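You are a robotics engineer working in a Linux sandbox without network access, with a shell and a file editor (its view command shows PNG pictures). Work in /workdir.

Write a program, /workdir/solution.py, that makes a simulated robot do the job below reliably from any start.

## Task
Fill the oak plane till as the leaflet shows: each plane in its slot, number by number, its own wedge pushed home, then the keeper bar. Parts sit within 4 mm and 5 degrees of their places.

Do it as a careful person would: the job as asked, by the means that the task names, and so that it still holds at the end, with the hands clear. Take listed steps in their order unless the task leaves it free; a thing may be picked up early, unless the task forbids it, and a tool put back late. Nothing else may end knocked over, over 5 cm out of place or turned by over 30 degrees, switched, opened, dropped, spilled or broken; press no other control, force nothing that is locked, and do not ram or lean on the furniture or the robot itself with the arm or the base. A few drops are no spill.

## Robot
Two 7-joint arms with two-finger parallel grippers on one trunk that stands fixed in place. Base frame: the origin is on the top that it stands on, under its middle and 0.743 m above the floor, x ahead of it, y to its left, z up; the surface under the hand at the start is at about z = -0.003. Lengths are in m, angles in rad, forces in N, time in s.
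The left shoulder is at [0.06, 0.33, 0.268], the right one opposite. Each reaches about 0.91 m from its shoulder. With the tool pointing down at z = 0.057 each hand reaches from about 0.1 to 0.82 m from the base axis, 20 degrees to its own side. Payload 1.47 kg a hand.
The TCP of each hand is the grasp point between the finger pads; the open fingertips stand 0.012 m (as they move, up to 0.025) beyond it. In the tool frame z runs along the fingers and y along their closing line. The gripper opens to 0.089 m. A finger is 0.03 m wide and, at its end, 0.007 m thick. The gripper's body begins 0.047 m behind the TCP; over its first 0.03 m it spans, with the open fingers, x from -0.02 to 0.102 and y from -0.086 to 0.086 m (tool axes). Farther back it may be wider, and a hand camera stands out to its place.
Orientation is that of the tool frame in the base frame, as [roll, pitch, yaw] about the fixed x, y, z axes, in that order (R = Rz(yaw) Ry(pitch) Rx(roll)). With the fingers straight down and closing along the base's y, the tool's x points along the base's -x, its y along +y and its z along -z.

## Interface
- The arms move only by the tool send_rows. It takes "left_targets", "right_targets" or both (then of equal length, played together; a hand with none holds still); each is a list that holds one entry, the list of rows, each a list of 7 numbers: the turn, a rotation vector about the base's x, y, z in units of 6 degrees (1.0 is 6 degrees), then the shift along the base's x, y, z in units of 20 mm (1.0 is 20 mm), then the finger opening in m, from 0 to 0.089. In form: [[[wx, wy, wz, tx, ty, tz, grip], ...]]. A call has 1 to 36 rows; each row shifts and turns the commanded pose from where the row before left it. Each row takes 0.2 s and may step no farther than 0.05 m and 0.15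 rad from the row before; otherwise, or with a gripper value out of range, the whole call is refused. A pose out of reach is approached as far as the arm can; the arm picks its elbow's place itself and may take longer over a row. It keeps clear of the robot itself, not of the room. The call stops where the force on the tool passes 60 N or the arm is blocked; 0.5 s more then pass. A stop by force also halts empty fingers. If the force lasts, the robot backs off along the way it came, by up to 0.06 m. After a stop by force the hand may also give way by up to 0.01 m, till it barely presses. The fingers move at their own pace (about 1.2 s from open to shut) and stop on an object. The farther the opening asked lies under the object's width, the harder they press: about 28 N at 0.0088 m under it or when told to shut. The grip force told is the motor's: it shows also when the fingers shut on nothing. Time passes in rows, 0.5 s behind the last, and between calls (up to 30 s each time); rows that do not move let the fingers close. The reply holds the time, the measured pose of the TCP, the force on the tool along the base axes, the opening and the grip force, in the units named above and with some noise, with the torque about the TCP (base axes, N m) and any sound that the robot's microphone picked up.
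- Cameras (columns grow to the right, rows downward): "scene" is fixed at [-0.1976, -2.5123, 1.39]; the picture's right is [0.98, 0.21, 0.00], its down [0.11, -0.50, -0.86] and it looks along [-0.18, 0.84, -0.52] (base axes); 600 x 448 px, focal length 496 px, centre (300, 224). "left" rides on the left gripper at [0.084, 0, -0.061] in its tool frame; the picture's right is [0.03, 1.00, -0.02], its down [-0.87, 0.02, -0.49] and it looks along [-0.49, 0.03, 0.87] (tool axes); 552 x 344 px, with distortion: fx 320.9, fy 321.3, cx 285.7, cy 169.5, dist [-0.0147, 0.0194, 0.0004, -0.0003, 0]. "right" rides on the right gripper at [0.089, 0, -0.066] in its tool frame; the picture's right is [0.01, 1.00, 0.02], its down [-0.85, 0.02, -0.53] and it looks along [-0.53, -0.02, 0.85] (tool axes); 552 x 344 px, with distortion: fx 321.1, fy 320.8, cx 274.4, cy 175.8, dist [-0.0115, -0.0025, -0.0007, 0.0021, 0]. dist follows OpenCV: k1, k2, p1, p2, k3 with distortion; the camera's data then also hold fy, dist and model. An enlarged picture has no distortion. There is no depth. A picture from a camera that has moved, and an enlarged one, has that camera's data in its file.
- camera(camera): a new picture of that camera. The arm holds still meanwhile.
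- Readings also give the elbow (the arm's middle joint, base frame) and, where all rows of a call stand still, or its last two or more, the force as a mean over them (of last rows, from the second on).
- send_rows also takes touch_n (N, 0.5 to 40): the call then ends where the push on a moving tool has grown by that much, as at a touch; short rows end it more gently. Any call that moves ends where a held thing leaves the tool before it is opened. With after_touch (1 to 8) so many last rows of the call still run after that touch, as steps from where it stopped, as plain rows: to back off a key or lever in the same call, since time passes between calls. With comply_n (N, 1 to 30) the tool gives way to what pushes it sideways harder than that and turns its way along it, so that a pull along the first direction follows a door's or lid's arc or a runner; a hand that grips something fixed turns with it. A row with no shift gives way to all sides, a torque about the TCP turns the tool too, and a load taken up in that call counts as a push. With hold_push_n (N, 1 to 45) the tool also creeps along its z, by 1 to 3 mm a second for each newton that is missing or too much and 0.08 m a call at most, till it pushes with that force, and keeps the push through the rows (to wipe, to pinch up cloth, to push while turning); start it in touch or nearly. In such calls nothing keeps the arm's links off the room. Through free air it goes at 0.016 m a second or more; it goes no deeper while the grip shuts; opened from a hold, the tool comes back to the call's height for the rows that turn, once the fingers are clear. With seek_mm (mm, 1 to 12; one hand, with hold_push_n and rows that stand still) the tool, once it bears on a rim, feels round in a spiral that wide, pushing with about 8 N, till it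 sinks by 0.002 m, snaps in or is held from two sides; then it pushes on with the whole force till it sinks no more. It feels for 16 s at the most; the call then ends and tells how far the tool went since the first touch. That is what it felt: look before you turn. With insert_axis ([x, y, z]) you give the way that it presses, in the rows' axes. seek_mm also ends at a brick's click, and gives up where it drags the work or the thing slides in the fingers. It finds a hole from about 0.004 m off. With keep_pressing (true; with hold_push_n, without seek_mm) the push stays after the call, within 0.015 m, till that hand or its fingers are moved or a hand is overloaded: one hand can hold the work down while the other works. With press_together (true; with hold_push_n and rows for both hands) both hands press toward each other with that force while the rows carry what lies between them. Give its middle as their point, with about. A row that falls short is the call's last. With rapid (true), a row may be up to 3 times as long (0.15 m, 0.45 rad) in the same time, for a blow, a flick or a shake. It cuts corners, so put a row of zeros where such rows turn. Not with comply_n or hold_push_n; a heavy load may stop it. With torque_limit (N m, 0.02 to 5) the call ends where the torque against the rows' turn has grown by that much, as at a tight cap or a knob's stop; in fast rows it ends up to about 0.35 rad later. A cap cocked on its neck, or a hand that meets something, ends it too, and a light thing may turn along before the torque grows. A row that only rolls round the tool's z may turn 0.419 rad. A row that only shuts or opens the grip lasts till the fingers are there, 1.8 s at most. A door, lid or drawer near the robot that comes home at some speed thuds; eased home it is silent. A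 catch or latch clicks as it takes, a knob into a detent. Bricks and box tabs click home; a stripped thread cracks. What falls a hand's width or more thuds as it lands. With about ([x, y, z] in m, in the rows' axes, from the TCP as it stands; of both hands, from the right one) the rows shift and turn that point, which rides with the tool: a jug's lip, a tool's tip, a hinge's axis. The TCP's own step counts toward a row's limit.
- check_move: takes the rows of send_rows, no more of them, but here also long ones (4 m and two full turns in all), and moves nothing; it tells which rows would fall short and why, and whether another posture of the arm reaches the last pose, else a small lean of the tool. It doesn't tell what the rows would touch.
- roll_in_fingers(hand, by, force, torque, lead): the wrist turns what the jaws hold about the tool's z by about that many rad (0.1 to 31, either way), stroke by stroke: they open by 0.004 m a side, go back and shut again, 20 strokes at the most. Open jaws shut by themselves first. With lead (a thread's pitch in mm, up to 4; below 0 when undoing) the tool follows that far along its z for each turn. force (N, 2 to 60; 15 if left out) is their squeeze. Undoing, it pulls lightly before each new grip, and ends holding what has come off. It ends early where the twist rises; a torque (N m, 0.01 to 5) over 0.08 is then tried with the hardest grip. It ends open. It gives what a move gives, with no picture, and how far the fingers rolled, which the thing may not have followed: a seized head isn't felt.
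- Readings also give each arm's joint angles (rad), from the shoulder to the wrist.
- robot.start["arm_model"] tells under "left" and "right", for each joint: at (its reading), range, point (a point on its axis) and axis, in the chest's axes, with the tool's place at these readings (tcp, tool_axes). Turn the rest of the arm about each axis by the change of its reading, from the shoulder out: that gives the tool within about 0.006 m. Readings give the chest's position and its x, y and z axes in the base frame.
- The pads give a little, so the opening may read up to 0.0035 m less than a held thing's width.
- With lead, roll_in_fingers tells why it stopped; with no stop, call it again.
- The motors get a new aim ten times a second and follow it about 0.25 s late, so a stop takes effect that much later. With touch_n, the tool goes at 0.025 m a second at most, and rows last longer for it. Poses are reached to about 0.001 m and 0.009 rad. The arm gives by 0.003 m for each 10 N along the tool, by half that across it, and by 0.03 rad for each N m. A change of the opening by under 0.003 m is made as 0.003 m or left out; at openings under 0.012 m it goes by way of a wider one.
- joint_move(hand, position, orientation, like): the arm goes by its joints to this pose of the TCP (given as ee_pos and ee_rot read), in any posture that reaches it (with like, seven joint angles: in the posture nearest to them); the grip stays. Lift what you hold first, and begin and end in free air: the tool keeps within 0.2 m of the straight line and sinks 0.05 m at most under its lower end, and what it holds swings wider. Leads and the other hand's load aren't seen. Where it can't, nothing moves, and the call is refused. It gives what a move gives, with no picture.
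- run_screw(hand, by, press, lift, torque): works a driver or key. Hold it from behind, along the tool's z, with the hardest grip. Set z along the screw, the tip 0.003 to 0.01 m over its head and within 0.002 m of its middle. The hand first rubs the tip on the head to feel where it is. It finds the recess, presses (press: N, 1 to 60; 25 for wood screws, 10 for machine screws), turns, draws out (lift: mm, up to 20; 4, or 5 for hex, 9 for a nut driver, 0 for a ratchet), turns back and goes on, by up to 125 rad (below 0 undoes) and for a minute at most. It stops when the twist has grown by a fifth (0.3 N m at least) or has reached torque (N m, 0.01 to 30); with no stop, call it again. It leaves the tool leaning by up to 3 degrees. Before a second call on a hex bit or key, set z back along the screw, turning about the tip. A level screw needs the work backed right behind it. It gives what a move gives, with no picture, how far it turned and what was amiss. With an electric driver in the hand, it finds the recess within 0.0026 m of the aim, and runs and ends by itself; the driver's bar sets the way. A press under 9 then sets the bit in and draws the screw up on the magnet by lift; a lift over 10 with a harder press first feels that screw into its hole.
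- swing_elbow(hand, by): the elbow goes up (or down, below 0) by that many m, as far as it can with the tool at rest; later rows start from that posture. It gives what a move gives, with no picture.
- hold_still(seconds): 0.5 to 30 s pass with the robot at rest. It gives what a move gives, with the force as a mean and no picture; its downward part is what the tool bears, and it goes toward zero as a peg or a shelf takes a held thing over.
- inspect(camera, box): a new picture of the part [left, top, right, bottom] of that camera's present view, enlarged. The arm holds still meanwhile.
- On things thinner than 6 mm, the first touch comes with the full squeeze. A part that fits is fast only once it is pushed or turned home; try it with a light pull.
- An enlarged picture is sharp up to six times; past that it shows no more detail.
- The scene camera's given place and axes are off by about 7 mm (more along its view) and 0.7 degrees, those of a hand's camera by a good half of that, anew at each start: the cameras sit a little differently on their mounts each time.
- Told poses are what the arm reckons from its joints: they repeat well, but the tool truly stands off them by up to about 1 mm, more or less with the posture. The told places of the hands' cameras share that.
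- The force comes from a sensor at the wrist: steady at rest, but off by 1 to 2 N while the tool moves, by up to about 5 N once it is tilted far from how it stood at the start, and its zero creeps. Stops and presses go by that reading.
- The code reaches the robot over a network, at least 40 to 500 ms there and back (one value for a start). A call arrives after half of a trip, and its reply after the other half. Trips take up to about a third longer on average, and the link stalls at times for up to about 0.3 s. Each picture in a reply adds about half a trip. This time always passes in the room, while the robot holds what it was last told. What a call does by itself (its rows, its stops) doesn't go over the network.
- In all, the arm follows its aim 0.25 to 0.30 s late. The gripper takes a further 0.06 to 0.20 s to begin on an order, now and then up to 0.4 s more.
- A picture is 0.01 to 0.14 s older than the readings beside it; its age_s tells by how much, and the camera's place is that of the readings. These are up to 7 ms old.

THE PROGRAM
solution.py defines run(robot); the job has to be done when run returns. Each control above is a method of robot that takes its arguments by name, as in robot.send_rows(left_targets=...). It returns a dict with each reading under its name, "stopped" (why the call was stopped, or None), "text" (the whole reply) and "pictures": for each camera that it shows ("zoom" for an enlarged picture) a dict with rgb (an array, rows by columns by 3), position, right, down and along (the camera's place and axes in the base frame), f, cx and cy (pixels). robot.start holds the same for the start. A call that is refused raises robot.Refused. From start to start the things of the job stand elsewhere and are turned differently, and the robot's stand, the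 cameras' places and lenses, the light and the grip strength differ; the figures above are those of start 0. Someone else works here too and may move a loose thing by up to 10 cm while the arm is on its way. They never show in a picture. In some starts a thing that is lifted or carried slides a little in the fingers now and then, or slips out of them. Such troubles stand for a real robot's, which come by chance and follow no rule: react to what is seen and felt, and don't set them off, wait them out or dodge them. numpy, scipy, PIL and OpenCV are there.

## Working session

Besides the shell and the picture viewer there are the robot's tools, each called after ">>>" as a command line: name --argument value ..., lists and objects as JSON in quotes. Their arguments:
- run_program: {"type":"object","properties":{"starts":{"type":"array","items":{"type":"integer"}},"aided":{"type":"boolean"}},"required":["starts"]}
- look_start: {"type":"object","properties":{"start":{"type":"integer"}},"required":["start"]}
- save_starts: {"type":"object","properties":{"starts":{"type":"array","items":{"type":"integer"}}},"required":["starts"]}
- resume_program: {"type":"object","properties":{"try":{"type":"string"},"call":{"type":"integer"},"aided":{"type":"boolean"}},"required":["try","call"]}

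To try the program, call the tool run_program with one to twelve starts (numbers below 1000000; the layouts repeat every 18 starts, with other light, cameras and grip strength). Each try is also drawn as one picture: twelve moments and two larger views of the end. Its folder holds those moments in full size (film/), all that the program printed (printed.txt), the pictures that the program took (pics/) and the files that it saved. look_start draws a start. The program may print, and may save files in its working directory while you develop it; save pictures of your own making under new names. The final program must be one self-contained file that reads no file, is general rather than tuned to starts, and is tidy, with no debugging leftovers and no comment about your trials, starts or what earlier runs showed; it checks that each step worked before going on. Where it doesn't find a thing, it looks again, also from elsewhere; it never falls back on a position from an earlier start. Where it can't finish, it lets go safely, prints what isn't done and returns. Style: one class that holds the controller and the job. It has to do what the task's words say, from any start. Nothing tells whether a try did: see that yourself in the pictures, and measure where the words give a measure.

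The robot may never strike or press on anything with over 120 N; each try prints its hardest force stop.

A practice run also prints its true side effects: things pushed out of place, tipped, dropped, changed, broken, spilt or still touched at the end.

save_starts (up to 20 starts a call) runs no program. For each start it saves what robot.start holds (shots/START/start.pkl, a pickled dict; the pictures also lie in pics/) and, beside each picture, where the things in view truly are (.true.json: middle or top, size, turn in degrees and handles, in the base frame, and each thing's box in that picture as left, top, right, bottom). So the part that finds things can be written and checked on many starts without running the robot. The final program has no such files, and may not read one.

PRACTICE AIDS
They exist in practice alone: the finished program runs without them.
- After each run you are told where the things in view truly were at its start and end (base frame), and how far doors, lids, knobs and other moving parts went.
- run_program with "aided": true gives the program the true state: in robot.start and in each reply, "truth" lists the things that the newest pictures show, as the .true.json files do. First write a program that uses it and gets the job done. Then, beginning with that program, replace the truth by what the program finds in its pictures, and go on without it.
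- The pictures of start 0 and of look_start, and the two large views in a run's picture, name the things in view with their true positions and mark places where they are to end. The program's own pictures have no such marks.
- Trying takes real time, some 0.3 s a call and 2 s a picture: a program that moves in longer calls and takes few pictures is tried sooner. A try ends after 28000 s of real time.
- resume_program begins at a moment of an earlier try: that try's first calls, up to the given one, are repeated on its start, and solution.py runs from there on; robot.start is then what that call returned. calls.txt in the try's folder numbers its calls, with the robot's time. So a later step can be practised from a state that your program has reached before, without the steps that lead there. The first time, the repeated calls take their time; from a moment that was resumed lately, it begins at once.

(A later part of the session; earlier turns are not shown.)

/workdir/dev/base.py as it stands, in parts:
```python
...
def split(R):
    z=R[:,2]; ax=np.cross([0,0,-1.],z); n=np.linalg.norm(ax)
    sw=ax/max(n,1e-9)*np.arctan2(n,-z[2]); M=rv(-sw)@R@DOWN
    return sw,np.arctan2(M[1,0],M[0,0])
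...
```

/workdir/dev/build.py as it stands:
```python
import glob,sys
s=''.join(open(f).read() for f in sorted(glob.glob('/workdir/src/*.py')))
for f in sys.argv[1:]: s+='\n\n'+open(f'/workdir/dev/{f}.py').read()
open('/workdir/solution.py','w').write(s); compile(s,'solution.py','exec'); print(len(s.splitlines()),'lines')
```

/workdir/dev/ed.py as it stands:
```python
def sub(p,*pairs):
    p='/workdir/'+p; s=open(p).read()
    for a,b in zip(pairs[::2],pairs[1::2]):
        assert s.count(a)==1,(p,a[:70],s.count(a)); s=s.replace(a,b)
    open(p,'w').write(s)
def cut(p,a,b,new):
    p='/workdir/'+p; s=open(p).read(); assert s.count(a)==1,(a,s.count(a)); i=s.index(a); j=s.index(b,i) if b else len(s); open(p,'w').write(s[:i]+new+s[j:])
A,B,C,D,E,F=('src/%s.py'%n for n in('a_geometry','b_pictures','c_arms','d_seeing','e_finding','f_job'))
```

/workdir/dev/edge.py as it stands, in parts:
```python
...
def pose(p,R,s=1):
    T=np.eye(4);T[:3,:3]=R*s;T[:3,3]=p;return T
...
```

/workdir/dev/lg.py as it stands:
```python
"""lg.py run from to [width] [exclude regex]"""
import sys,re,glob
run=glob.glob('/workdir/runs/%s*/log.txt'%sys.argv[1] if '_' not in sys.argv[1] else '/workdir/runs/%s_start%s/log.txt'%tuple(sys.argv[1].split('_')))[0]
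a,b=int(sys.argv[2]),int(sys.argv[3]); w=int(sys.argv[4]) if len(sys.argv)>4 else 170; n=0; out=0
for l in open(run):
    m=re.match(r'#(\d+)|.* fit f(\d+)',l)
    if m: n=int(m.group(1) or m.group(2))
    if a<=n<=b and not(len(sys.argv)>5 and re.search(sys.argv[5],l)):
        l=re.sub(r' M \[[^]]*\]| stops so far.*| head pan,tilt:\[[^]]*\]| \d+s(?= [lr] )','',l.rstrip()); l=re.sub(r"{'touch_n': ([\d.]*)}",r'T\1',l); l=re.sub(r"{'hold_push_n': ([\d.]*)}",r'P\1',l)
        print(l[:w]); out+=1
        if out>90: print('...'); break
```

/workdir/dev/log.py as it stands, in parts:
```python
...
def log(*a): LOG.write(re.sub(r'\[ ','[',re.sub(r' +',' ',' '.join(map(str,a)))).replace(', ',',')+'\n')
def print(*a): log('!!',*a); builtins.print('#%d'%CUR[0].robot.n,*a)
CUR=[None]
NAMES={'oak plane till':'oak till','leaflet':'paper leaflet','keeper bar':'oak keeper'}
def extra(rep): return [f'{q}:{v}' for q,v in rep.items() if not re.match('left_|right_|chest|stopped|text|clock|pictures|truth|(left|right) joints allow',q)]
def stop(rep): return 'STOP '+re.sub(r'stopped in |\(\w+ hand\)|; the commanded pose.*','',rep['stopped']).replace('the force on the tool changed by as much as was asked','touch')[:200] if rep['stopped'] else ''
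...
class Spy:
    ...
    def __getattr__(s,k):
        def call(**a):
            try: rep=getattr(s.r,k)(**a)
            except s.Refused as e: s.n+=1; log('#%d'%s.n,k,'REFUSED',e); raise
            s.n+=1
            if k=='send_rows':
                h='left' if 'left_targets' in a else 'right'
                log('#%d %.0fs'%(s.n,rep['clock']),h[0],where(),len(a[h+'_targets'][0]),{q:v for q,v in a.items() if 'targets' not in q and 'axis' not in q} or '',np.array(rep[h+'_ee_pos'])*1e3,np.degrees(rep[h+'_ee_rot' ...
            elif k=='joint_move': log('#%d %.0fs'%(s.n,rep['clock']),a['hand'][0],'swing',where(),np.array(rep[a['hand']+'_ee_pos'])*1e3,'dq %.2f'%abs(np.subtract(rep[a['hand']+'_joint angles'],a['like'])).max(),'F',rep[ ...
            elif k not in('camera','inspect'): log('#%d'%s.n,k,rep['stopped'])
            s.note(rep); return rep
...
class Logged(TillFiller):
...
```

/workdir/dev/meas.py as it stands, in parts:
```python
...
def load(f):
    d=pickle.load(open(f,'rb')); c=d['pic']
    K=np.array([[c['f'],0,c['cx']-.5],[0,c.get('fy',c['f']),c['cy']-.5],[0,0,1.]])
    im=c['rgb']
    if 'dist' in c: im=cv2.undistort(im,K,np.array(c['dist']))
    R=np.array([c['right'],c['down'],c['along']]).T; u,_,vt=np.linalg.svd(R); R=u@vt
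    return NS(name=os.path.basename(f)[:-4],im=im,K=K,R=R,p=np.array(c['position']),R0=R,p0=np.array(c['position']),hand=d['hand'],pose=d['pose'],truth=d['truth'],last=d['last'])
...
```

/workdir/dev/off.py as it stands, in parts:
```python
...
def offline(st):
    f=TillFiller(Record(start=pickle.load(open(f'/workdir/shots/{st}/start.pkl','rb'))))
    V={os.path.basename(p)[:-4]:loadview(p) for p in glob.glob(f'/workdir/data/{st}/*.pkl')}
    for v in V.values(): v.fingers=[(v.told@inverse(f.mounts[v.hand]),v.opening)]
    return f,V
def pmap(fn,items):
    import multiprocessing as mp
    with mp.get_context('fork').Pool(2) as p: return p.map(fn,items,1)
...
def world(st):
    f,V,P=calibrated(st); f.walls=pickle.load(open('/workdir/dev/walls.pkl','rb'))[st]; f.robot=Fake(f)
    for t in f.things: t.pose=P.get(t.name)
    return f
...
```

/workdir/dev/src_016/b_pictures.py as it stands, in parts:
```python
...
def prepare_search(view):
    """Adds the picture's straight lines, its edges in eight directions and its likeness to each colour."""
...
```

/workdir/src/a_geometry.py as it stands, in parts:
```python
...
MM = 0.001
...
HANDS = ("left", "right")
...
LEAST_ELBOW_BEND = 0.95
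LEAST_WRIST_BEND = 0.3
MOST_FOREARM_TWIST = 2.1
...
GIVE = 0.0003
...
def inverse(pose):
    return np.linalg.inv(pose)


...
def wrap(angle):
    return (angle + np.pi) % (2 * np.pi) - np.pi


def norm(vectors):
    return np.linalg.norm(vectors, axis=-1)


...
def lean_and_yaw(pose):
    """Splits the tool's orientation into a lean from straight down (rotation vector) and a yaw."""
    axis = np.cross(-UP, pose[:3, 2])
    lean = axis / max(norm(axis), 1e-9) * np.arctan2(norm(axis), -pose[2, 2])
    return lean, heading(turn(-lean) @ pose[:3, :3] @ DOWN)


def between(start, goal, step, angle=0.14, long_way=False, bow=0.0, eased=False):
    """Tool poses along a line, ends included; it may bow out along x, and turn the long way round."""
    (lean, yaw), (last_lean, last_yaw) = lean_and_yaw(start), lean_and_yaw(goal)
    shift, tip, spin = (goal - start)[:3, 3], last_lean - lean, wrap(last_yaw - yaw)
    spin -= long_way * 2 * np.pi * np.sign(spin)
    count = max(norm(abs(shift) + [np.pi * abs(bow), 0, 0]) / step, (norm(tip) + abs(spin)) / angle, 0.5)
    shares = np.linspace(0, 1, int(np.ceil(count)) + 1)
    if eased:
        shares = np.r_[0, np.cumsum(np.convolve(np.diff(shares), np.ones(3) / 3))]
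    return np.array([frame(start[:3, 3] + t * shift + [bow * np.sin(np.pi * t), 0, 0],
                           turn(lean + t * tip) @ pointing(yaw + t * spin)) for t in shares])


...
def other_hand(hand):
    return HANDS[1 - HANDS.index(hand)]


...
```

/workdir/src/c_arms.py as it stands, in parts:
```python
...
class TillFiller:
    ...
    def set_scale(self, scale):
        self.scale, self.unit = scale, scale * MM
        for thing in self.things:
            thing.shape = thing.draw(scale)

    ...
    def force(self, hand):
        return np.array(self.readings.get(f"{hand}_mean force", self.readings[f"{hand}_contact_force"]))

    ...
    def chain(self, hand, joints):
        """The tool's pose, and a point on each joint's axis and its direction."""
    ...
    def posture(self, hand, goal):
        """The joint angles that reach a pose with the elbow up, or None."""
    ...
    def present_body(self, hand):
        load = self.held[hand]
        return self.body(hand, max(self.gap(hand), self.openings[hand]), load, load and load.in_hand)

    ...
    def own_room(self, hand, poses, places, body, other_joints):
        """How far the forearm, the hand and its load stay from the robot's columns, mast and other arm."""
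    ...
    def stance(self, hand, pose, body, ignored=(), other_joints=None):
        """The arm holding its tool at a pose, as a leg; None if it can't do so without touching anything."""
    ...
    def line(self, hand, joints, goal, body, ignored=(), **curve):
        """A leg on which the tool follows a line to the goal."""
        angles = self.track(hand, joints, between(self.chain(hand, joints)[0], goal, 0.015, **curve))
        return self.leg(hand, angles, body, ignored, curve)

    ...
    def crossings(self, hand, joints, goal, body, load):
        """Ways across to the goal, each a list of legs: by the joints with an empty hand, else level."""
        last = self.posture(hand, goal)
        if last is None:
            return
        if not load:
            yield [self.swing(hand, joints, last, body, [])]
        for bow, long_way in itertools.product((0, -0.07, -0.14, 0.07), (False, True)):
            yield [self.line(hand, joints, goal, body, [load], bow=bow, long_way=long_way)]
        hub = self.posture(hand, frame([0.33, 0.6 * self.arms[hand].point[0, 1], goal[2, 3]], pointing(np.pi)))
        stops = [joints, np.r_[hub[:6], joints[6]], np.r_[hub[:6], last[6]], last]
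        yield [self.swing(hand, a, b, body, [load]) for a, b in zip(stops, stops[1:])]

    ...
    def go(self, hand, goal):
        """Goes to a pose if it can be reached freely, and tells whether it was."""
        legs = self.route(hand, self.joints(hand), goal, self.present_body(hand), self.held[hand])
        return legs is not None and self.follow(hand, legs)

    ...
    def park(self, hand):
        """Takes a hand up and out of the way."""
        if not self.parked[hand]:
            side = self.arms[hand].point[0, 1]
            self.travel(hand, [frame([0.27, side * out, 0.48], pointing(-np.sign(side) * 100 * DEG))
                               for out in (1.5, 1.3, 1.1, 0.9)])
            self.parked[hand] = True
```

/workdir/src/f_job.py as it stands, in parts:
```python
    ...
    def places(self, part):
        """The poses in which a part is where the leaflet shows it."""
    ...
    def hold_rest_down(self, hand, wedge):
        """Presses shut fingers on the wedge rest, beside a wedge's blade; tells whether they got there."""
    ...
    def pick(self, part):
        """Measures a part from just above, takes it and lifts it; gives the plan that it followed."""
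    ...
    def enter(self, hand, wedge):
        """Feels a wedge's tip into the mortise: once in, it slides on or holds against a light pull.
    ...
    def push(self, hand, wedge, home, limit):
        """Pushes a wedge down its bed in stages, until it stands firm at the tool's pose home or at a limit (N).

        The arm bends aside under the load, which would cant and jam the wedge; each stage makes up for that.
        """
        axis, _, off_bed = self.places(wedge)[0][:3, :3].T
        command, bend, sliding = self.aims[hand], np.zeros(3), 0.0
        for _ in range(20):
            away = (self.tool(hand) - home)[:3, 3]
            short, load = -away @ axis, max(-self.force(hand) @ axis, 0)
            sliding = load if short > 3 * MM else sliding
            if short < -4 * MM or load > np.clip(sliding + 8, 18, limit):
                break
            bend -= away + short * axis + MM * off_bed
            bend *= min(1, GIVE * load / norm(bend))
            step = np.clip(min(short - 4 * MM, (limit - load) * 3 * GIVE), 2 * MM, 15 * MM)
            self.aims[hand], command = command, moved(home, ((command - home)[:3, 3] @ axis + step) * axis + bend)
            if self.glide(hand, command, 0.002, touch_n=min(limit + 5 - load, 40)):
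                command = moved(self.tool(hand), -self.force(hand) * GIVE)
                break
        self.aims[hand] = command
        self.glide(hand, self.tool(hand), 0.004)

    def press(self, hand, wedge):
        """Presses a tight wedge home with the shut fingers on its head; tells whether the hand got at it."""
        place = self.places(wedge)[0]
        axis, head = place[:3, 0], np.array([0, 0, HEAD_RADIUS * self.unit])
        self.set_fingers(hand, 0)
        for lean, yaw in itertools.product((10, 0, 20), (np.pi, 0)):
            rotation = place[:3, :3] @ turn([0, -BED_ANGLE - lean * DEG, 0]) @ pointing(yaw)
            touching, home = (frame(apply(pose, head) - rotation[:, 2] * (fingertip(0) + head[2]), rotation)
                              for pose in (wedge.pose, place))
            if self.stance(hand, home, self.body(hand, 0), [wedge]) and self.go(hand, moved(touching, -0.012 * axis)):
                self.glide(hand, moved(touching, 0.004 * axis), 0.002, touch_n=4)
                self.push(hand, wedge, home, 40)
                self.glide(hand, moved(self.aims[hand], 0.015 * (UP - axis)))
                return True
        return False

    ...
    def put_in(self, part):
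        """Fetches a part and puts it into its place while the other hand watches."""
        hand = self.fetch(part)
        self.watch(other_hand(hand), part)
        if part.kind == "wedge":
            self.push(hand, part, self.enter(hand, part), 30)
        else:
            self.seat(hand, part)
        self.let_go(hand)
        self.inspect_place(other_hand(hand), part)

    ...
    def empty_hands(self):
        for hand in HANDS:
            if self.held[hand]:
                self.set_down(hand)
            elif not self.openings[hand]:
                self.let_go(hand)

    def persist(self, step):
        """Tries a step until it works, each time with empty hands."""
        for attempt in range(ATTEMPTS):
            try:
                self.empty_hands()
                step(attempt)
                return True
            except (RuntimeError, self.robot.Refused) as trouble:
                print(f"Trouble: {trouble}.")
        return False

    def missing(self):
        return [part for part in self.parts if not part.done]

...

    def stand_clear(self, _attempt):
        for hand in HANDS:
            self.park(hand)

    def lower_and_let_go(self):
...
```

```bash
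cd /workdir/dev; cat > e34.py <<'E'
from ed import *
sub(A,'''def between(start, goal, step, angle=0.14, long_way=False, bow=0.0, eased=False):
    """Tool poses along a line, ends included; it may bow out along x, and turn the long way round."""''',
'''def between(start, goal, step, angle=0.14, spin=0.0, bow=0.0, eased=False):
    """Tool poses along a line, ends included. It may bow out along x; the yaw turns by the angle nearest to spin."""''',
'''    shift, tip, spin = (goal - start)[:3, 3], last_lean - lean, wrap(last_yaw - yaw)
    spin -= long_way * 2 * np.pi * np.sign(spin)
''','''    shift, tip, spin = (goal - start)[:3, 3], last_lean - lean, spin + wrap(last_yaw - yaw - spin)
''')
sub(C,'''        for bow, long_way in itertools.product((0, -0.07, -0.14, 0.07), (False, True)):
            yield [self.line(hand, joints, goal, body, [load], bow=bow, long_way=long_way)]
''','''        short_way = wrap(lean_and_yaw(goal)[1] - lean_and_yaw(self.chain(hand, joints)[0])[1])
        for bow, spin in itertools.product((0, -0.07, -0.14, 0.07), (short_way, short_way - np.copysign(2 * np.pi, short_way))):
            yield [self.line(hand, joints, goal, body, [load], bow=bow, spin=spin)]
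''')
sub(F,'''    def stand_clear(self, _attempt):
        for hand in HANDS:
            self.park(hand)
''','''    def stand_clear(self, attempt):
        for hand in HANDS[::(-1) ** attempt]:
            self.park(hand)
''','''                self.empty_hands()
                step(attempt)
''','''                self.empty_hands()
                if attempt > 2:
                    self.stand_clear(attempt)
                step(attempt)
''')
E
python3 e34.py; cat > resume.py <<'E'
def run(robot):
    import glob
    cfg=open('/workdir/dev/resume.txt').read().split(); folder='/workdir/runs/'+cfg[0]; n=int(cfg[1])
    first=folder+'/start.pkl'
    if not glob.glob(first): first='/workdir/shots/%s/start.pkl'%folder.split('start')[1]
    now=robot.start; spy=Record(start=pickle.load(open(first,'rb')),Refused=robot.Refused); f=Logged(spy); f.robot.r=robot; f.robot.n=n
    S=pickle.load(open(folder+'/s%04d.pkl'%n,'rb'))['state']
    f.camera_errors=dict(S['errors']); f.set_scale(S['scale']); f.top=S['top']; f.walls=S['walls']; f.readings=S['readings']; f.openings=S['openings']; f.aims=S['aims']; f.robot.truth=S['truth']
    for t in f.things: t.pose=S['poses'].get(t.name); t.done=S['done'].get(t.name); t.near=S['near'].get(t.name)
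    for p in sorted(glob.glob(folder+'/o*.pkl'))[:1]:
        for v in pickle.load(open(p,'rb'))['views'][:7]:
            v=dict(v); f.mat_views.append(prepare_search(Record(image=cv2.imdecode(v.pop('jpg'),1).astype(np.float32),**v)))
    try:
        for k in range(int(cfg[2])):
            if not f.missing() or not f.persist(f.install_next): break
    except Exception: log(traceback.format_exc()); raise
    builtins.print('missing',[p.name for p in f.missing()][:1],'calls',f.robot.n)
E
cd ..; grep "==" runs/018_start12/log.txt runs/018_start13/log.txt runs/018_start11/log.txt runs/017_start10/log.txt runs/018_start14/log.txt | sed 's/runs.//; s/.log.txt:==//' | awk '{printf "%s", ($1!=p? "\n"$1:"")" "$2 substr($3,1,1) $5; p=$1}'; echo; python3 dev/build.py log resume; echo "018_start12 $(grep -m1 '== black wedge' runs/018_start12/log.txt | sed 's/.*#//') 2" > dev/resume.txt; cat dev/resume.txt
```

```text
018_start12 blackp#39 orangep#60 creamp#80 redp#101 brownp#121 blackw#141 orangew#179 orangew#223 orangew#241 orangew#259 creamw#269 redw#306 brownw#344 brownw#378 brownw#385 brownw#392 brownw#399 brownw#406 brownw#413 brownw#420
018_start13 blackp#44 orangep#65 creamp#85 redp#105 brownp#125 blackw#145 orangew#187 creamw#234 redw#260 brownw#301 brownw#323 brownw#349 brownw#355 brownw#362 brownw#369 brownw#376 brownw#383
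018_start11 blackp#44 orangep#65 creamp#85 creamp#97 creamp#104 creamp#109 creamp#114 creamp#119 creamp#124 creamp#129
017_start10 blackp#44 blackp#52 blackp#65 blackp#78 blackp#91 blackp#104 blackp#117 blackp#130 orangep#156 creamp#176 redp#196 brownp#216 blackw#236 orangew#264 creamw#292 redw#319 brownw#348 oakk#381
018_start14 blackp#44 orangep#65 creamp#85 redp#105 brownp#125 blackw#145 orangew#172 creamw#198 creamw#232 creamw#239 creamw#246 creamw#253 creamw#260 creamw#267 creamw#274
2009 lines
018_start12 141 2
```

>>> resume_program --try "018_start12" --call 141 --aided true

```text
start 12: the program ran to its end; ended at 443 s after 102 calls; force stops 0; side effects: none; picture: runs/025_start12/film.png
truly, at the start (base frame, m): black plane middle [0.236, 0.474, 0.03], turned 178.0 degrees; black wedge middle [0.339, -0.196, 0.015], turned 179.0 degrees; orange plane middle [0.247, 0.531, 0.03], turned 168.0 degrees; orange wedge middle [0.341, -0.061, 0.015], turned 179.0 degrees; cream plane middle [0.377, 0.656, 0.03], turned -21.0 degrees; cream wedge middle [0.34, -0.106, 0.015], turned 179.0 degrees; red plane middle [0.284, 0.311, 0.03], turned 177.0 degrees; red wedge middle [0.338, -0.241, 0.015], turned 179.0 degrees; brown plane middle [0.372, 0.401, 0.03], turned 16.0 degrees; brown wedge middle [0.339, -0.151, 0.015], turned 179.0 degrees; keeper bar middle [0.363, -0.342, 0.002], turned 20.0 degrees; leaflet middle [0.571, 0.066, 0.127], turned -92.0 degrees; oak plane till middle [0.324, 0.125, 0.053], turned -92.0 degrees; wedge rest middle [0.337, -0.151, 0.002], turned -91.0 degrees
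truly, at the end (base frame, m): black plane middle [0.332, 0.238, 0.052], turned 179.0 degrees; black wedge middle [0.32, 0.237, 0.091], turned 179.0 degrees; orange plane middle [0.331, 0.192, 0.052], turned 178.0 degrees; orange wedge middle [0.319, 0.193, 0.091], turned 178.0 degrees; cream plane middle [0.328, 0.141, 0.052], turned 178.0 degrees; cream wedge middle [0.34, -0.106, 0.015], turned 179.0 degrees; red plane middle [0.326, 0.085, 0.052], turned 179.0 degrees; red wedge middle [0.338, -0.241, 0.015], turned 179.0 degrees; brown plane middle [0.325, 0.024, 0.052], turned 179.0 degrees; brown wedge middle [0.339, -0.151, 0.015], turned 179.0 degrees; keeper bar middle [0.363, -0.342, 0.002], turned 20.0 degrees; oak plane till middle [0.324, 0.125, 0.053], turned -92.0 degrees; leaflet middle [0.571, 0.066, 0.127], turned -92.0 degrees; wedge rest middle [0.337, -0.151, 0.002], turned -91.0 degrees
missing ['cream wedge'] calls 243
```

```bash
cd /workdir; python3 dev/lg.py 025 146 300 150 'reg |oak_till|_plane|TRUE|go<|swing|set_fingers|MOVED' | head -70
```

```text
#146 l pick<fetch 6 [288.2 -196.9 140.6] [-179.9 -20.2 -0.9] F [-0.7,0.0,0.2] g 22.0 0
 fit f0147_black_wedge pick share 0.89 of 48 change [0.2 0.4 -0.1 0. 0. -0.2] ERR [0.1 -1. -0.5] 0.1
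#148 l close_on<pick 9 [288.2 -195.9 80.9] [-179.9 -20.2 -0.9] F [-1.0,0.4,0.6] g 22.0 0
#149 l close_on<pick 4 T6 [288.4 -195.9 40.8] [-179.9 -20.2 -0.9] F [-0.8,0.1,0.4] g 22.0 0
#151 l lift<pick 5 [288.6 -195.5 51. ] [-179.9 -19.7 -0.9] F [-0.8,0.0,0.1] g 8.4 22
#152 l lift<pick 3 [288.6 -195.9 81.5] [-179.9 -19.7 -0.8] F [-0.9,0.2,0.1] g 8.4 21
 fit f0158_black_wedge in_hand share 0.82 of 51 change [-0.4 -0.4 -1. 0. 1.8 0. ] ERR [0.5 -1.1 0.4] -0.1
#159 l line_up<enter 5 [273.5 238. 207.2] [-179.8 33.7 -1.2] F [-0.5,0.5,0.9] g 8.4 21
 fit f0161_black_wedge in_hand share 0.80 of 48 change [-0.1 -0.2 0.2 0. 0.1 -0. ] ERR [0.6 -0.6 -0.2] -0.1
#162 l line_up<enter 4 [273.5 237.9 207.2] [-179.8 33.2 -1.7] F [-0.3,0.5,1.0] g 8.4 21
#163 l enter<put_in 14 T6 [279.7 238.1 196.7] [-179.8 33.4 -1.6] F [0.4,0.4,1.1] g 8.4 21 STOP row 10 : touch
#164 l enter<put_in 4 T12 [277.5 238.2 199.6] [-179.9 33.3 -1.7] F [0.0,0.4,-2.2] g 8.4 20
#165 l push<put_in 8 T35 [281.1 237.3 192.9] [-179.9 34.6 -1.4] F [-12.2,1.5,24.0] g 8.4 21
#166 l push<put_in 3 {'touch_n': np.float64(8.322030754711744)} [280.4 238. 187.9] [179.9 34.2 -1.6] F [-10.5,1.1,23.2] g 8.4 21
#167 l push<put_in 3 {'touch_n': np.float64(9.958274173086608)} [281.1 238.2 184.4] [179.9 34.4 -1.6] F [-12.7,1.0,23.9] g 8.4 21
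#168 l push<put_in 2 {'touch_n': np.float64(8.125009487764704)} [282.8 238.1 181.7] [179.9 34.5 -1.6] F [-13.7,0.7,23.3] g 8.4 22
#169 l push<put_in 2 {'touch_n': np.float64(8.047781844831057)} [284.4 238. 179.8] [-180. 34.8 -1.6] F [-14.9,1.3,22.8] g 8.4 21
#170 l push<put_in 2 {'touch_n': np.float64(7.760020809731465)} [286. 238. 177.9] [180. 34.9 -1.6] F [-15.7,1.0,22.0] g 8.4 21
#171 l push<put_in 2 {'touch_n': np.float64(7.961297000421755)} [288.7 237.8 175.8] [180. 34.9 -1.6] F [-15.5,1.3,21.9] g 8.4 21
#172 l push<put_in 2 {'touch_n': np.float64(8.153237375293156)} [290.4 237.8 173.5] [180. 34.8 -1.6] F [-14.5,1.0,22.7] g 8.4 22
#173 l push<put_in 2 {'touch_n': np.float64(8.075931118016275)} [291.6 237.5 171.9] [-179.9 34.7 -1.5] F [-13.6,2.3,23.4] g 8.4 21
#174 l push<put_in 2 {'touch_n': np.float64(7.998412663059156)} [293.7 237.7 170. ] [179.9 34.6 -1.6] F [-12.5,0.8,24.6] g 8.4 21
#175 l push<put_in 2 {'touch_n': np.float64(7.669375317744301)} [295. 237.8 167.4] [179.9 34.3 -1.6] F [-11.2,0.9,25.0] g 8.4 21
#176 l push<put_in 2 {'touch_n': np.float64(8.085542342900705)} [296.1 237.6 164.6] [179.9 34.3 -1.6] F [-11.3,1.1,25.3] g 8.4 21
#177 l push<put_in 2 {'touch_n': np.float64(7.779361181015183)} [297.2 237.2 162.6] [-179.9 34.3 -1.5] F [-11.3,2.6,25.5] g 8.4 21
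#178 l push<put_in 2 {'touch_n': np.float64(7.5922895005391915)} [298.5 237.7 161.1] [179.9 34.4 -1.6] F [-12.0,0.9,25.2] g 8.4 22
#179 l push<put_in 2 {'touch_n': np.float64(7.463018234978367)} [299.2 237.9 159.4] [179.9 34.5 -1.6] F [-12.7,0.9,26.0] g 8.4 20
#180 l push<put_in 2 {'touch_n': np.float64(6.4063396128657)} [300.3 237.4 158.1] [180. 34.6 -1.5] F [-12.6,2.3,26.8] g 8.4 21
#181 l push<put_in 2 {'touch_n': np.float64(5.786662836307258)} [301.6 237.4 156.4] [179.9 34.7 -1.5] F [-13.9,1.3,27.1] g 8.4 20
#182 l push<put_in 3 [301.8 237.9 156.9] [179.9 34.5 -1.4] F [-0.2,0.5,-1.1] g 8.4 21
 fit f0185_black_wedge seat share 0.69 of 49 change [-4.4 -0. -0.8 -0. -1.1 0. ] ERR [0.6 -1.2 -1.9] -0.5
 off place [-14.2 -0. -0.8 -0. -1.1 0. ]
#190 l press<install 9 T4 [273.9 237.6 178.7] [-179.9 -9.8 -1.5] F [-0.9,0.0,0.6] g 0.0 18 STOP row 8 : touch
#191 l push<press 6 T40 [281.6 236.8 180.1] [179.9 -10.2 -1.4] F [-13.0,1.1,18.9] g 0.0 15
#192 l push<press 6 {'touch_n': np.float64(22.047141799163185)} [283.6 236.5 175.7] [179.7 -10.8 -1.3] F [-10.9,1.5,26.9] g 0.0 15
#193 l push<press 3 {'touch_n': np.float64(16.69175695903074)} [284.1 236.6 173.8] [179.5 -11. -1.2] F [-10.3,0.7,30.0] g 0.0 15
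#194 l push<press 2 {'touch_n': np.float64(14.508872893950514)} [285.1 236.6 172.9] [179.6 -11. -1.2] F [-11.8,0.7,32.1] g 0.0 15
#195 l push<press 2 {'touch_n': np.float64(11.92860663201406)} [286. 236.6 171.9] [179.5 -11.1 -1.2] F [-11.5,1.3,34.2] g 0.0 15
#196 l push<press 2 {'touch_n': np.float64(10.371045369310224)} [287.1 236.8 170.5] [179.6 -11.2 -1.1] F [-10.8,1.4,35.1] g 0.0 15
#197 l push<press 2 {'touch_n': np.float64(10.033605221036787)} [288.4 236.8 169.4] [179.7 -11.2 -1.2] F [-11.0,2.0,36.5] g 0.0 15
#198 l push<press 2 {'touch_n': np.float64(8.762768066358724)} [289.4 236.4 168.5] [179.6 -11.3 -1.1] F [-11.7,2.5,37.6] g 0.0 15
#199 l push<press 2 {'touch_n': np.float64(7.452552762571315)} [289.6 236.5 168.3] [179.5 -11.2 -1. ] F [-14.6,2.9,41.1] g 0.0 15
#200 l push<press 6 [289.4 236.8 168.6] [179.4 -11.2 -1.1] F [-1.0,-0.1,0.5] g 0.0 18
#201 l press<install 3 [280.1 237.5 196. ] [179.4 -11.3 -1.2] F [-0.5,-0.1,0.4] g 0.0 17
 fit f0205_black_wedge seat share 0.80 of 44 change [-0.6 -0. 0.3 0. 0.2 0. ] ERR [0.4 -0.8 0.8] -1.8
 off place [-0.6 -0. 0.3 0. 0.2 0. ]
== orange wedge 0 #205
 grip right (4,50,13,3,0) open 7 cost 2.5
#209 r pick<fetch 7 [285.1 -61.4 139.1] [-180. -50. -0.6] F [-0.8,1.2,0.0] g 16.3 0
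 fit f0210_orange_wedge pick share 0.89 of 37 change [0.3 -0.4 -0.1 0. 0. -0.5] ERR [0.3 -1. -0.5] 0.0
#211 r close_on<pick 9 [285.4 -61.1 79.3] [-180. -50. -1.1] F [-0.5,1.1,0.3] g 16.3 0
#212 r close_on<pick 4 T6 [285.9 -60.7 38.9] [-180. -50. -1.1] F [-0.6,1.2,0.3] g 16.3 0
#214 r lift<pick 5 [285.6 -61.1 49. ] [-180. -50. -1.1] F [-0.5,1.1,-0.3] g 10.1 21
#215 r lift<pick 3 [285.2 -61. 79.3] [-180. -50. -1.1] F [-0.5,1.3,-0.1] g 10.1 21
 fit f0221_orange_wedge in_hand share 0.85 of 50 change [-0.3 -0.1 0.8 0. -0.3 -0. ] ERR [0.2 -0.1 0.4] -0.1
#222 r line_up<enter 5 [269. 192.2 210.8] [179.7 5.2 -1.5] F [-0.4,0.8,0.0] g 10.1 20
 fit f0224_orange_wedge in_hand share 0.76 of 46 change [0.6 -0.1 0.1 0. -0. -0. ] ERR [0.5 -0.5 0.4] -0.9
#225 r line_up<enter 4 [269. 192.2 210.8] [179.7 5.2 -1.5] F [-0.3,0.8,0.0] g 10.1 21
#226 r enter<put_in 14 T6 [275.6 192.7 199.6] [179.7 5.3 -1.5] F [-0.6,0.9,0.7] g 10.1 22 STOP row 12 : touch
#227 r enter<put_in 4 T12 [273.8 192. 201.9] [179.7 5.1 -1.6] F [0.2,0.7,-2.8] g 10.1 21
#228 r push<put_in 8 T35 [274.6 195.1 199.3] [-179.5 5.9 -1.3] F [-8.3,-1.0,15.6] g 10.1 21
#229 r push<put_in 7 {'touch_n': np.float64(17.477222501838373)} [277.6 192.9 189.2] [-179.2 5.9 -1.3] F [-8.5,0.5,16.4] g 10.1 21
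#230 r push<put_in 6 {'touch_n': np.float64(16.68466269605322)} [282.5 192.5 180. ] [-179.2 6.1 -1.2] F [-9.7,0.2,15.3] g 10.1 21
#231 r push<put_in 6 {'touch_n': np.float64(16.902187400128053)} [290.1 192.5 172.4] [-179.2 6. -1.2] F [-8.0,0.5,16.9] g 10.1 21
#232 r push<put_in 6 {'touch_n': np.float64(16.56177626209979)} [295.6 192.2 163.9] [-179.2 6.1 -1.3] F [-8.7,0.0,16.4] g 10.1 20
#233 r push<put_in 6 {'touch_n': np.float64(16.57750763913597)} [301.3 192.3 155.9] [-179.2 6.2 -1.2] F [-9.3,-0.3,17.8] g 10.1 21
#234 r push<put_in 2 {'touch_n': np.float64(15.091179738317607)} [302.7 192.4 154.6] [-179.2 6.2 -1.2] F [-9.5,-0.3,18.0] g 10.1 21
#235 r push<put_in 2 {'touch_n': np.float64(14.812673494183382)} [303.5 192.2 153.5] [-179.2 6.2 -1.2] F [-9.2,-0.6,19.3] g 10.1 21
#236 r push<put_in 2 {'touch_n': np.float64(13.92430205653784)} [305.2 192.4 151.8] [-179.2 6.1 -1.3] F [-8.7,-0.6,19.1] g 10.1 21
#237 r push<put_in 2 {'touch_n': np.float64(14.374822053586705)} [306.4 192.5 150.4] [-179.2 6.1 -1.3] F [-8.7,-1.4,20.0] g 10.1 21
```

```bash
cd /workdir; python3 - <<'E'
p='/workdir/dev/log.py'; s=open(p).read()
s=s.replace("{q:v for q,v in a.items() if 'targets'","{q:round(float(v)) for q,v in a.items() if 'targets'")
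open(p,'w').write(s)
E
python3 dev/lg.py 025 182 191 190 'reg |oak_till|_plane'; python3 dev/lg.py 025 238 250 150 'reg |oak_till|_plane' | sed 's/{[^}]*}//'
```

```text
#182 l push<put_in 3 [301.8 237.9 156.9] [179.9 34.5 -1.4] F [-0.2,0.5,-1.1] g 8.4 21
#183 l set_fingers<let_go 1 [301.8 237.8 156.9] [-180. 34.5 -1.4] F [-0.3,0.4,1.1] g 15.6 0
#184 l let_go<put_in 5 [302.4 238. 217.5] [-180. 34.4 -1.4] F [-0.6,0.3,0.9] g 15.6 0
 fit f0185_black_wedge seat share 0.69 of 49 change [-4.4 -0. -0.8 -0. -1.1 0. ] ERR [0.6 -1.2 -1.9] -0.5
 off place [-14.2 -0. -0.8 -0. -1.1 0. ]
#186 r swing swing_to<go [270.8 -494.3 479.8] dq 0.00 F [0.0,1.6,0.1] g 88.7
#187 l set_fingers<press 1 [302.4 238. 217.3] [180. 34.5 -1.4] F [-0.7,0.2,1.0] g 0.0 17
#188 l swing swing_to<go [267.7 238.2 216.9] dq 0.01 F [-0.7,0.0,0.4] g 0.0
#189 l go<press 4 [268.2 237.9 188.1] [-179.9 -9.8 -1.4] F [-0.7,0.1,0.3] g 0.0 18
#190 l press<install 9 T4 [273.9 237.6 178.7] [-179.9 -9.8 -1.5] F [-0.9,0.0,0.6] g 0.0 18 STOP row 8 : touch
#191 l push<press 6 T40 [281.6 236.8 180.1] [179.9 -10.2 -1.4] F [-13.0,1.1,18.9] g 0.0 15
 MOVED black wedge [0.312,0.238,0.103] 179.0 54 [0.046,0.16] by [2. 0. -1.]
#238 r push<put_in 2  [307.5 192.7 149.1] [-179.2 6. -1.3] F [-8.2,-1.5,21.0] g 10.1 21
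 TRUE orange wedge [0.319,0.192,0.091] 178.0 55 [0.034,0.149] by [1. 0. -2.]
#239 r push<put_in 2  [309.1 192.2 145.4] [-179.1 5.9 -1.2] F [-7.5,-0.1,18.6] g 10.1 21
#240 r push<put_in 4 [309. 191.4 145.3] [-179. 5.9 -1.2] F [-1.1,-0.1,-1.0] g 10.1 22
#241 r set_fingers<let_go 1 [309.4 192.1 146.2] [-178.9 5.9 -1.1] F [-0.6,0.9,0.1] g 17.3 0
#242 r let_go<put_in 5 [309.5 191. 206.6] [-178.9 5.9 -1.1] F [-0.6,1.2,-0.2] g 17.3 0
 fit f0243_orange_wedge seat share 0.82 of 43 change [5.4 0.1 -0. 0. -0.1 -0. ] ERR [0.1 -1.8 0.4] 0.5
 off place [0.5 0.1 -0. 0. -0.1 -0. ]
```

```bash
cd /workdir/dev; cat > e35.py <<'E'
from ed import *
sub(F,'''        The arm bends aside under the load, which would cant and jam the wedge; each stage makes up for that.
        """
        axis, _, off_bed = self.places(wedge)[0][:3, :3].T
        command, bend, sliding = self.aims[hand], np.zeros(3), 0.0
''','''        The arm bends aside under the load, which would cant and jam the wedge. Each stage steers it
        back against the bed, with a side force of at most a quarter of the load.
        """
        axis, *sides = self.places(wedge)[0][:3, :3].T
        command, bend, sliding = self.aims[hand], np.zeros(3), 0.0
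''','''            bend -= away + short * axis + MM * off_bed
            bend *= min(1, GIVE * load / norm(bend))
''','''            least, most = (GIVE * (sides @ self.force(hand) + share * load) for share in (-0.25, 0.25))
            bend += np.clip((0, -MM) - sides @ away, least, most) @ sides
''','self.push(hand, wedge, home, 40)','self.push(hand, wedge, home, 46)','self.enter(hand, part), 30)','self.enter(hand, part), 36)')
E
python3 e35.py; cd ..; python3 dev/build.py log resume; echo "018_start13 301 1" > dev/resume.txt
```

```text
2010 lines
```

>>> resume_program --try "018_start13" --call 301 --aided true

```text
start 13: the program ran to its end; ended at 907 s after 133 calls; force stops 0; side effects: none; picture: runs/026_start13/film.png
truly, at the start (base frame, m): black plane middle [0.366, 0.308, 0.03], turned 173.0 degrees; black wedge middle [0.305, -0.343, 0.014], turned -173.0 degrees; orange plane middle [0.283, 0.202, 0.03], turned 170.0 degrees; orange wedge middle [0.291, -0.221, 0.014], turned -173.0 degrees; cream plane middle [0.329, 0.5, 0.03], turned -132.0 degrees; cream wedge middle [0.42, -0.358, 0.005], turned 81.0 degrees; red plane middle [0.361, 0.379, 0.03], turned -173.0 degrees; red wedge middle [0.295, -0.262, 0.014], turned -173.0 degrees; brown plane middle [0.384, 0.255, 0.03], turned 173.0 degrees; brown wedge middle [0.3, -0.302, 0.014], turned -173.0 degrees; keeper bar middle [0.402, -0.525, 0.001], turned -164.0 degrees; leaflet middle [0.612, -0.004, 0.126], turned -97.0 degrees; oak plane till middle [0.335, -0.014, 0.053], turned -95.0 degrees
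truly, at the end (base frame, m): black plane middle [0.349, 0.102, 0.052], turned 175.0 degrees; black wedge middle [0.336, 0.103, 0.093], turned 175.0 degrees; orange plane middle [0.345, 0.055, 0.052], turned 175.0 degrees; orange wedge middle [0.333, 0.057, 0.093], turned 175.0 degrees; cream plane middle [0.34, 0.002, 0.052], turned 175.0 degrees; cream wedge middle [0.327, 0.003, 0.094], turned 175.0 degrees; red plane middle [0.336, -0.055, 0.052], turned 175.0 degrees; red wedge middle [0.323, -0.054, 0.093], turned 175.0 degrees; brown plane middle [0.33, -0.119, 0.052], turned 176.0 degrees; brown wedge middle [0.302, -0.301, 0.014], turned -172.0 degrees; keeper bar middle [0.402, -0.525, 0.001], turned -164.0 degrees; wedge rest middle [0.299, -0.302, 0.0], turned -82.0 degrees; oak plane till middle [0.335, -0.014, 0.053], turned -95.0 degrees; leaflet middle [0.612, -0.004, 0.126], turned -97.0 degrees
#315 Trouble: the brown wedge sticks in its rest.
#332 Trouble: the brown wedge sticks in its rest.
#349 Trouble: the brown wedge sticks in its rest.
#366 Trouble: the brown wedge sticks in its rest.
#383 Trouble: the brown wedge sticks in its rest.
#400 Trouble: the brown wedge sticks in its rest.
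#417 Trouble: the brown wedge sticks in its rest.
#434 Trouble: the brown wedge sticks in its rest.
missing ['brown wedge'] calls 434
```

```bash
cd /workdir; python3 dev/lg.py 026 306 400 140 'reg |oak_till|_plane|TRUE|go<|set_fingers' | head -60
```

```text
#306 r pick<fetch 7 [254.1 -308. 137.9] [179.9 10.2 6.8] F [0.3,-0.3,0.2] g 28.8 0
 fit f0307_brown_wedge pick share 0.78 of 27 change [-0. 0.1 -0.1 0. 0. -0. ] ERR [0.4 0.6 -0.6] -0.3
#308 r close_on<pick 9 [254.6 -307.8 78.4] [179.9 10.1 6.8] F [0.7,-0.1,0.2] g 28.8 0
#309 r close_on<pick 4 T6 [255.1 -308. 39.1] [179.9 10.1 6.8] F [0.2,-0.4,0.2] g 28.8 0
#311 r lift<pick 5 [254.7 -307.8 48.6] [179.9 10.2 6.3] F [0.4,-0.4,-1.9] g 15.1 28
 MOVED wedge rest [0.297,-0.303,0.01] -84.0 0 [0.003,0.017] by [-1. 0. 10.]
#312 r lift<pick 4 [255.1 -308. 38.6] [179.9 10. 6.8] F [0.1,-0.2,-1.7] g 15.1 28
 MOVED wedge rest [0.298,-0.303,0.0] -83.0 0 [-0.007,0.008] by [1. 0. -10.]
!! Trouble: the brown wedge sticks in its rest.
== brown wedge 1 #317
#318 l swing swing_to<go [270.5 428.6 479.9] dq 0.00 F [-0.1,0.3,0.9] g 7.9
#320 r swing swing_to<go [269.7 -495.2 480.5] dq 0.00 F [0.3,-0.2,0.8] g 22.3
 grip right (4,-20,13,3,0) open 14 cost 2.5
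#322 r swing swing_to<pick [257.1 -307.7 299.7] dq 0.00 F [0.6,-0.4,-0.1] g 29.3
#323 r pick<fetch 7 [257.1 -307.6 138.8] [-179.9 20. 7.3] F [0.4,-0.2,-0.1] g 29.3 0
 fit f0324_brown_wedge pick share 0.81 of 25 change [-0.4 -0.2 -0.1 -0. 0. -0.1] ERR [-0.7 -0.5 -1. ] 0.1
#325 r close_on<pick 9 [257.1 -307.5 79.3] [-179.9 20. 7.3] F [0.5,-0.7,0.3] g 29.3 0
#326 r close_on<pick 4 T6 [257.1 -307.7 38.9] [-179.9 19.6 6.8] F [0.6,-0.5,-0.3] g 29.3 0
#328 r lift<pick 5 [256.9 -307.8 49. ] [-179.9 19.7 6.8] F [0.7,-0.6,-1.7] g 15.1 28
 MOVED wedge rest [0.298,-0.303,0.011] -83.0 0 [0.003,0.018] by [0. 0. 11.]
#329 r lift<pick 4 [257.1 -307.9 38.8] [-179.9 19.7 6.8] F [0.1,-0.4,-1.9] g 15.1 27
 MOVED wedge rest [0.298,-0.303,0.001] -83.0 0 [-0.007,0.008] by [0. 0. -10.]
!! Trouble: the brown wedge sticks in its rest.
== brown wedge 2 #334
#335 l swing swing_to<go [270.5 428.6 479.9] dq 0.00 F [-0.2,0.0,0.8] g 7.9
#337 r swing swing_to<go [269.7 -495. 480.7] dq 0.01 F [0.3,-0.1,0.0] g 22.3
 grip right (4,-10,13,3,0) open 14 cost 3.0
#339 r swing swing_to<pick [255. -307.8 299.4] dq 0.01 F [0.8,-0.5,0.3] g 29.3
#340 r pick<fetch 7 [254.9 -307.9 137.9] [-179.9 10. 7.1] F [0.4,-0.3,0.3] g 29.3 0
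 fit f0341_brown_wedge pick share 0.78 of 27 change [-0.7 0.1 -0. 0. -0. 0.2] ERR [-0.4 -0.3 -1.1] 0.4
#342 r close_on<pick 9 [254.2 -308. 78.1] [-179.9 9.9 7.1] F [0.6,-0.4,-0.2] g 29.3 0
#343 r close_on<pick 4 T6 [254.5 -308.1 38.2] [-179.9 9.9 7.1] F [0.5,-0.4,-0.1] g 29.3 0
#345 r lift<pick 5 [253.9 -308.1 48.1] [-179.9 10. 7.1] F [0.3,-0.3,-1.6] g 15.1 28
 MOVED wedge rest [0.297,-0.303,0.01] -83.0 0 [0.003,0.018] by [0. -1. 10.]
#346 r lift<pick 4 [254.1 -308.1 38.4] [-179.9 9.9 7.1] F [0.7,-0.3,-1.3] g 15.1 28
 MOVED wedge rest [0.297,-0.303,0.0] -83.0 0 [-0.007,0.008] by [0. 0. -10.]
!! Trouble: the brown wedge sticks in its rest.
#353 r swing swing_to<go [269.3 -495.3 480.7] dq 0.00 F [0.3,-0.4,0.2] g 22.3
#354 l swing swing_to<go [270.6 428.7 480. ] dq 0.00 F [0.0,-0.1,0.6] g 7.9
== brown wedge 3 #354
 grip right (22,-10,13,3,0) open 14 cost 3.0
#356 r swing swing_to<pick [273.1 -305.2 299.9] dq 0.01 F [0.7,-0.6,0.4] g 29.3
#357 r pick<fetch 7 [273.4 -305.3 137.9] [179.9 10. 7.4] F [0.4,-0.4,0.5] g 29.3 0
 fit f0358_brown_wedge pick share 0.76 of 30 change [-0. 0.1 0.1 0. -0. 0.2] ERR [-0.8 -0. -0.7] -0.5
#359 r close_on<pick 8 [272.9 -305.6 78.3] [179.9 10. 7.4] F [0.3,-0.8,0.0] g 29.3 0
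#360 r close_on<pick 4 T6 [272.7 -305.1 37.8] [179.9 10. 7.4] F [0.5,-0.6,0.1] g 29.3 0
#362 r lift<pick 5 [272.7 -305.3 48. ] [179.9 10. 7.4] F [0.4,-0.4,-1.9] g 15.1 28
 MOVED wedge rest [0.297,-0.302,0.01] -83.0 0 [0.003,0.018] by [0. 0. 10.]
#363 r lift<pick 4 [273.4 -305. 38.3] [179.9 10. 7.4] F [0.4,-0.3,-1.7] g 15.1 27
 MOVED wedge rest [0.298,-0.302,0.001] -83.0 0 [-0.007,0.008] by [1. 0. -9.]
!! Trouble: the brown wedge sticks in its rest.
#369 l swing swing_to<go [270.8 429. 479.1] dq 0.00 F [-0.1,-0.3,0.3] g 7.9
#371 r swing swing_to<go [270.1 -494.8 479.9] dq 0.01 F [0.3,-0.8,0.3] g 22.3
== brown wedge 4 #371
 grip right (4,-40,13,3,0) open 14 cost 4.5
#373 r swing swing_to<pick [260.4 -306.7 299.5] dq 0.01 F [0.7,-0.8,0.4] g 28.3
#374 r pick<fetch 7 [260.8 -307. 139.6] [-179.8 40.1 7.7] F [0.9,-0.9,0.7] g 28.3 0
 fit f0375_brown_wedge pick share 0.72 of 12 change [0.4 -0. -0.2 -0. -0. 0.2] ERR [-0.7 0.6 -0.4] 0.8
#376 r close_on<pick 9 [260.6 -307.2 80. ] [-179.7 40. 7.7] F [0.5,-1.1,0.2] g 28.3 0
#377 r close_on<pick 4 T6 [261.1 -307.1 40. ] [-179.7 40. 7.7] F [0.5,-1.1,0.0] g 28.3 0
```

```bash
cd /workdir/dev; cat > t23.py <<'E'
from off import *
from collections import Counter
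def one(st):
  out=[]
  for idx in (5,6,7,8,9) if len(sys.argv)<3 else [int(sys.argv[2])]:
    f=world(st); V=offline(st)[1]; f.mat_views=[prepare_search(V[n]) for n in('r0','r1','r2','r3','l0','l1')]
    f.measure=lambda *a:None; f.shoot=lambda *a:None
    for p in f.parts[:idx]: p.pose=f.places(p)[0]; p.done=True
    part=f.parts[idx]; f.robot.width=part.shape.size[1]
    if part.pose[2,3]-f.top<.004: continue
    f.lift=lambda *a:None; plan=f.pick(part); o=other_hand(plan.hand); f.robot.width=0; C=Counter(); go=f.go; res=[]
    def g(h,pose):
        body=f.present_body(h); q=f.posture(h,pose)
        if q is None or q[3]<LEAST_ELBOW_BEND: C['reach']+=1
        elif q[5]<LEAST_WRIST_BEND or abs(q[4])>MOST_FOREARM_TWIST: C['wrist']+=1
        else:
            T,pl,_=f.chain(h,q); ap=f.own_room(h,T[None],pl[None],body,None)[0]
            if ap<.005: C['own']+=1; C['best own']=max(C.get('best own',-99),round(ap*1e3))
            elif not f.stance(h,pose,body): C['room']+=1
            elif not go(h,pose): C['route']+=1
            else: res.append((inverse(part.pose)@pose)[:3,2]); raise StopIteration
        return False
    f.go=g; t=time.time()
    try: f.hold_rest_down(o,part)
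    except StopIteration: pass
    out.append('%s%s %s %.0fs'%(plan.hand[0],plan.grip.what[1::2],res[0].round(1) if res else dict(C),time.time()-t))
  return '%d '%st+' | '.join(out)
print(*pmap(one,eval(sys.argv[1])),sep='\n')
E
python3 t23.py "[13,5,0,2]" 2>&1 | cut -c1-500
```

```text
13 r(-10, 0) {'own': 86, 'best own': 4, 'reach': 174, 'wrist': 24, 'route': 14, 'room': 2} 8s | r(-10, 0) {'own': 79, 'best own': 4, 'reach': 50, 'wrist': 14, 'room': 6, 'route': 1} 1s | r(-10, 0) {'own': 135, 'best own': 4, 'reach': 122, 'wrist': 22, 'room': 18, 'route': 3} 2s | r(-10, 3) {'own': 130, 'best own': -13, 'reach': 150, 'wrist': 20} 1s
5 r(-10, 3) {'own': 116, 'best own': -13, 'reach': 166, 'wrist': 18} 1s | l(10, 3) {'own': 233, 'best own': 5, 'wrist': 24, 'reach': 24, 'route': 15, 'room': 4} 13s | l(10, 3) {'own': 221, 'best own': 5, 'wrist': 40, 'reach': 20, 'route': 11, 'room': 8} 8s
0 r(30, 3) [-0.3  0.3 -0.9] 3s | l(10, 3) {'own': 242, 'best own': 5, 'wrist': 22, 'reach': 26, 'route': 10} 9s | l(10, 3) {'own': 230, 'best own': 5, 'wrist': 38, 'reach': 22, 'route': 8, 'room': 2} 7s | l(20, 3) [-0.3  0.3 -0.9] 12s
2 r(50, 3) [ 0.   0.3 -0.9] 0s | r(-10, 0) {'own': 99, 'best own': 4, 'reach': 116, 'wrist': 22, 'route': 9, 'room': 4} 8s | l(10, 3) {'own': 232, 'best own': 5, 'wrist': 28, 'reach': 30, 'route': 10} 10s | r(10, 3) {'own': 205, 'best own': 5, 'wrist': 48, 'reach': 42, 'room': 4, 'route': 1} 2s
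```

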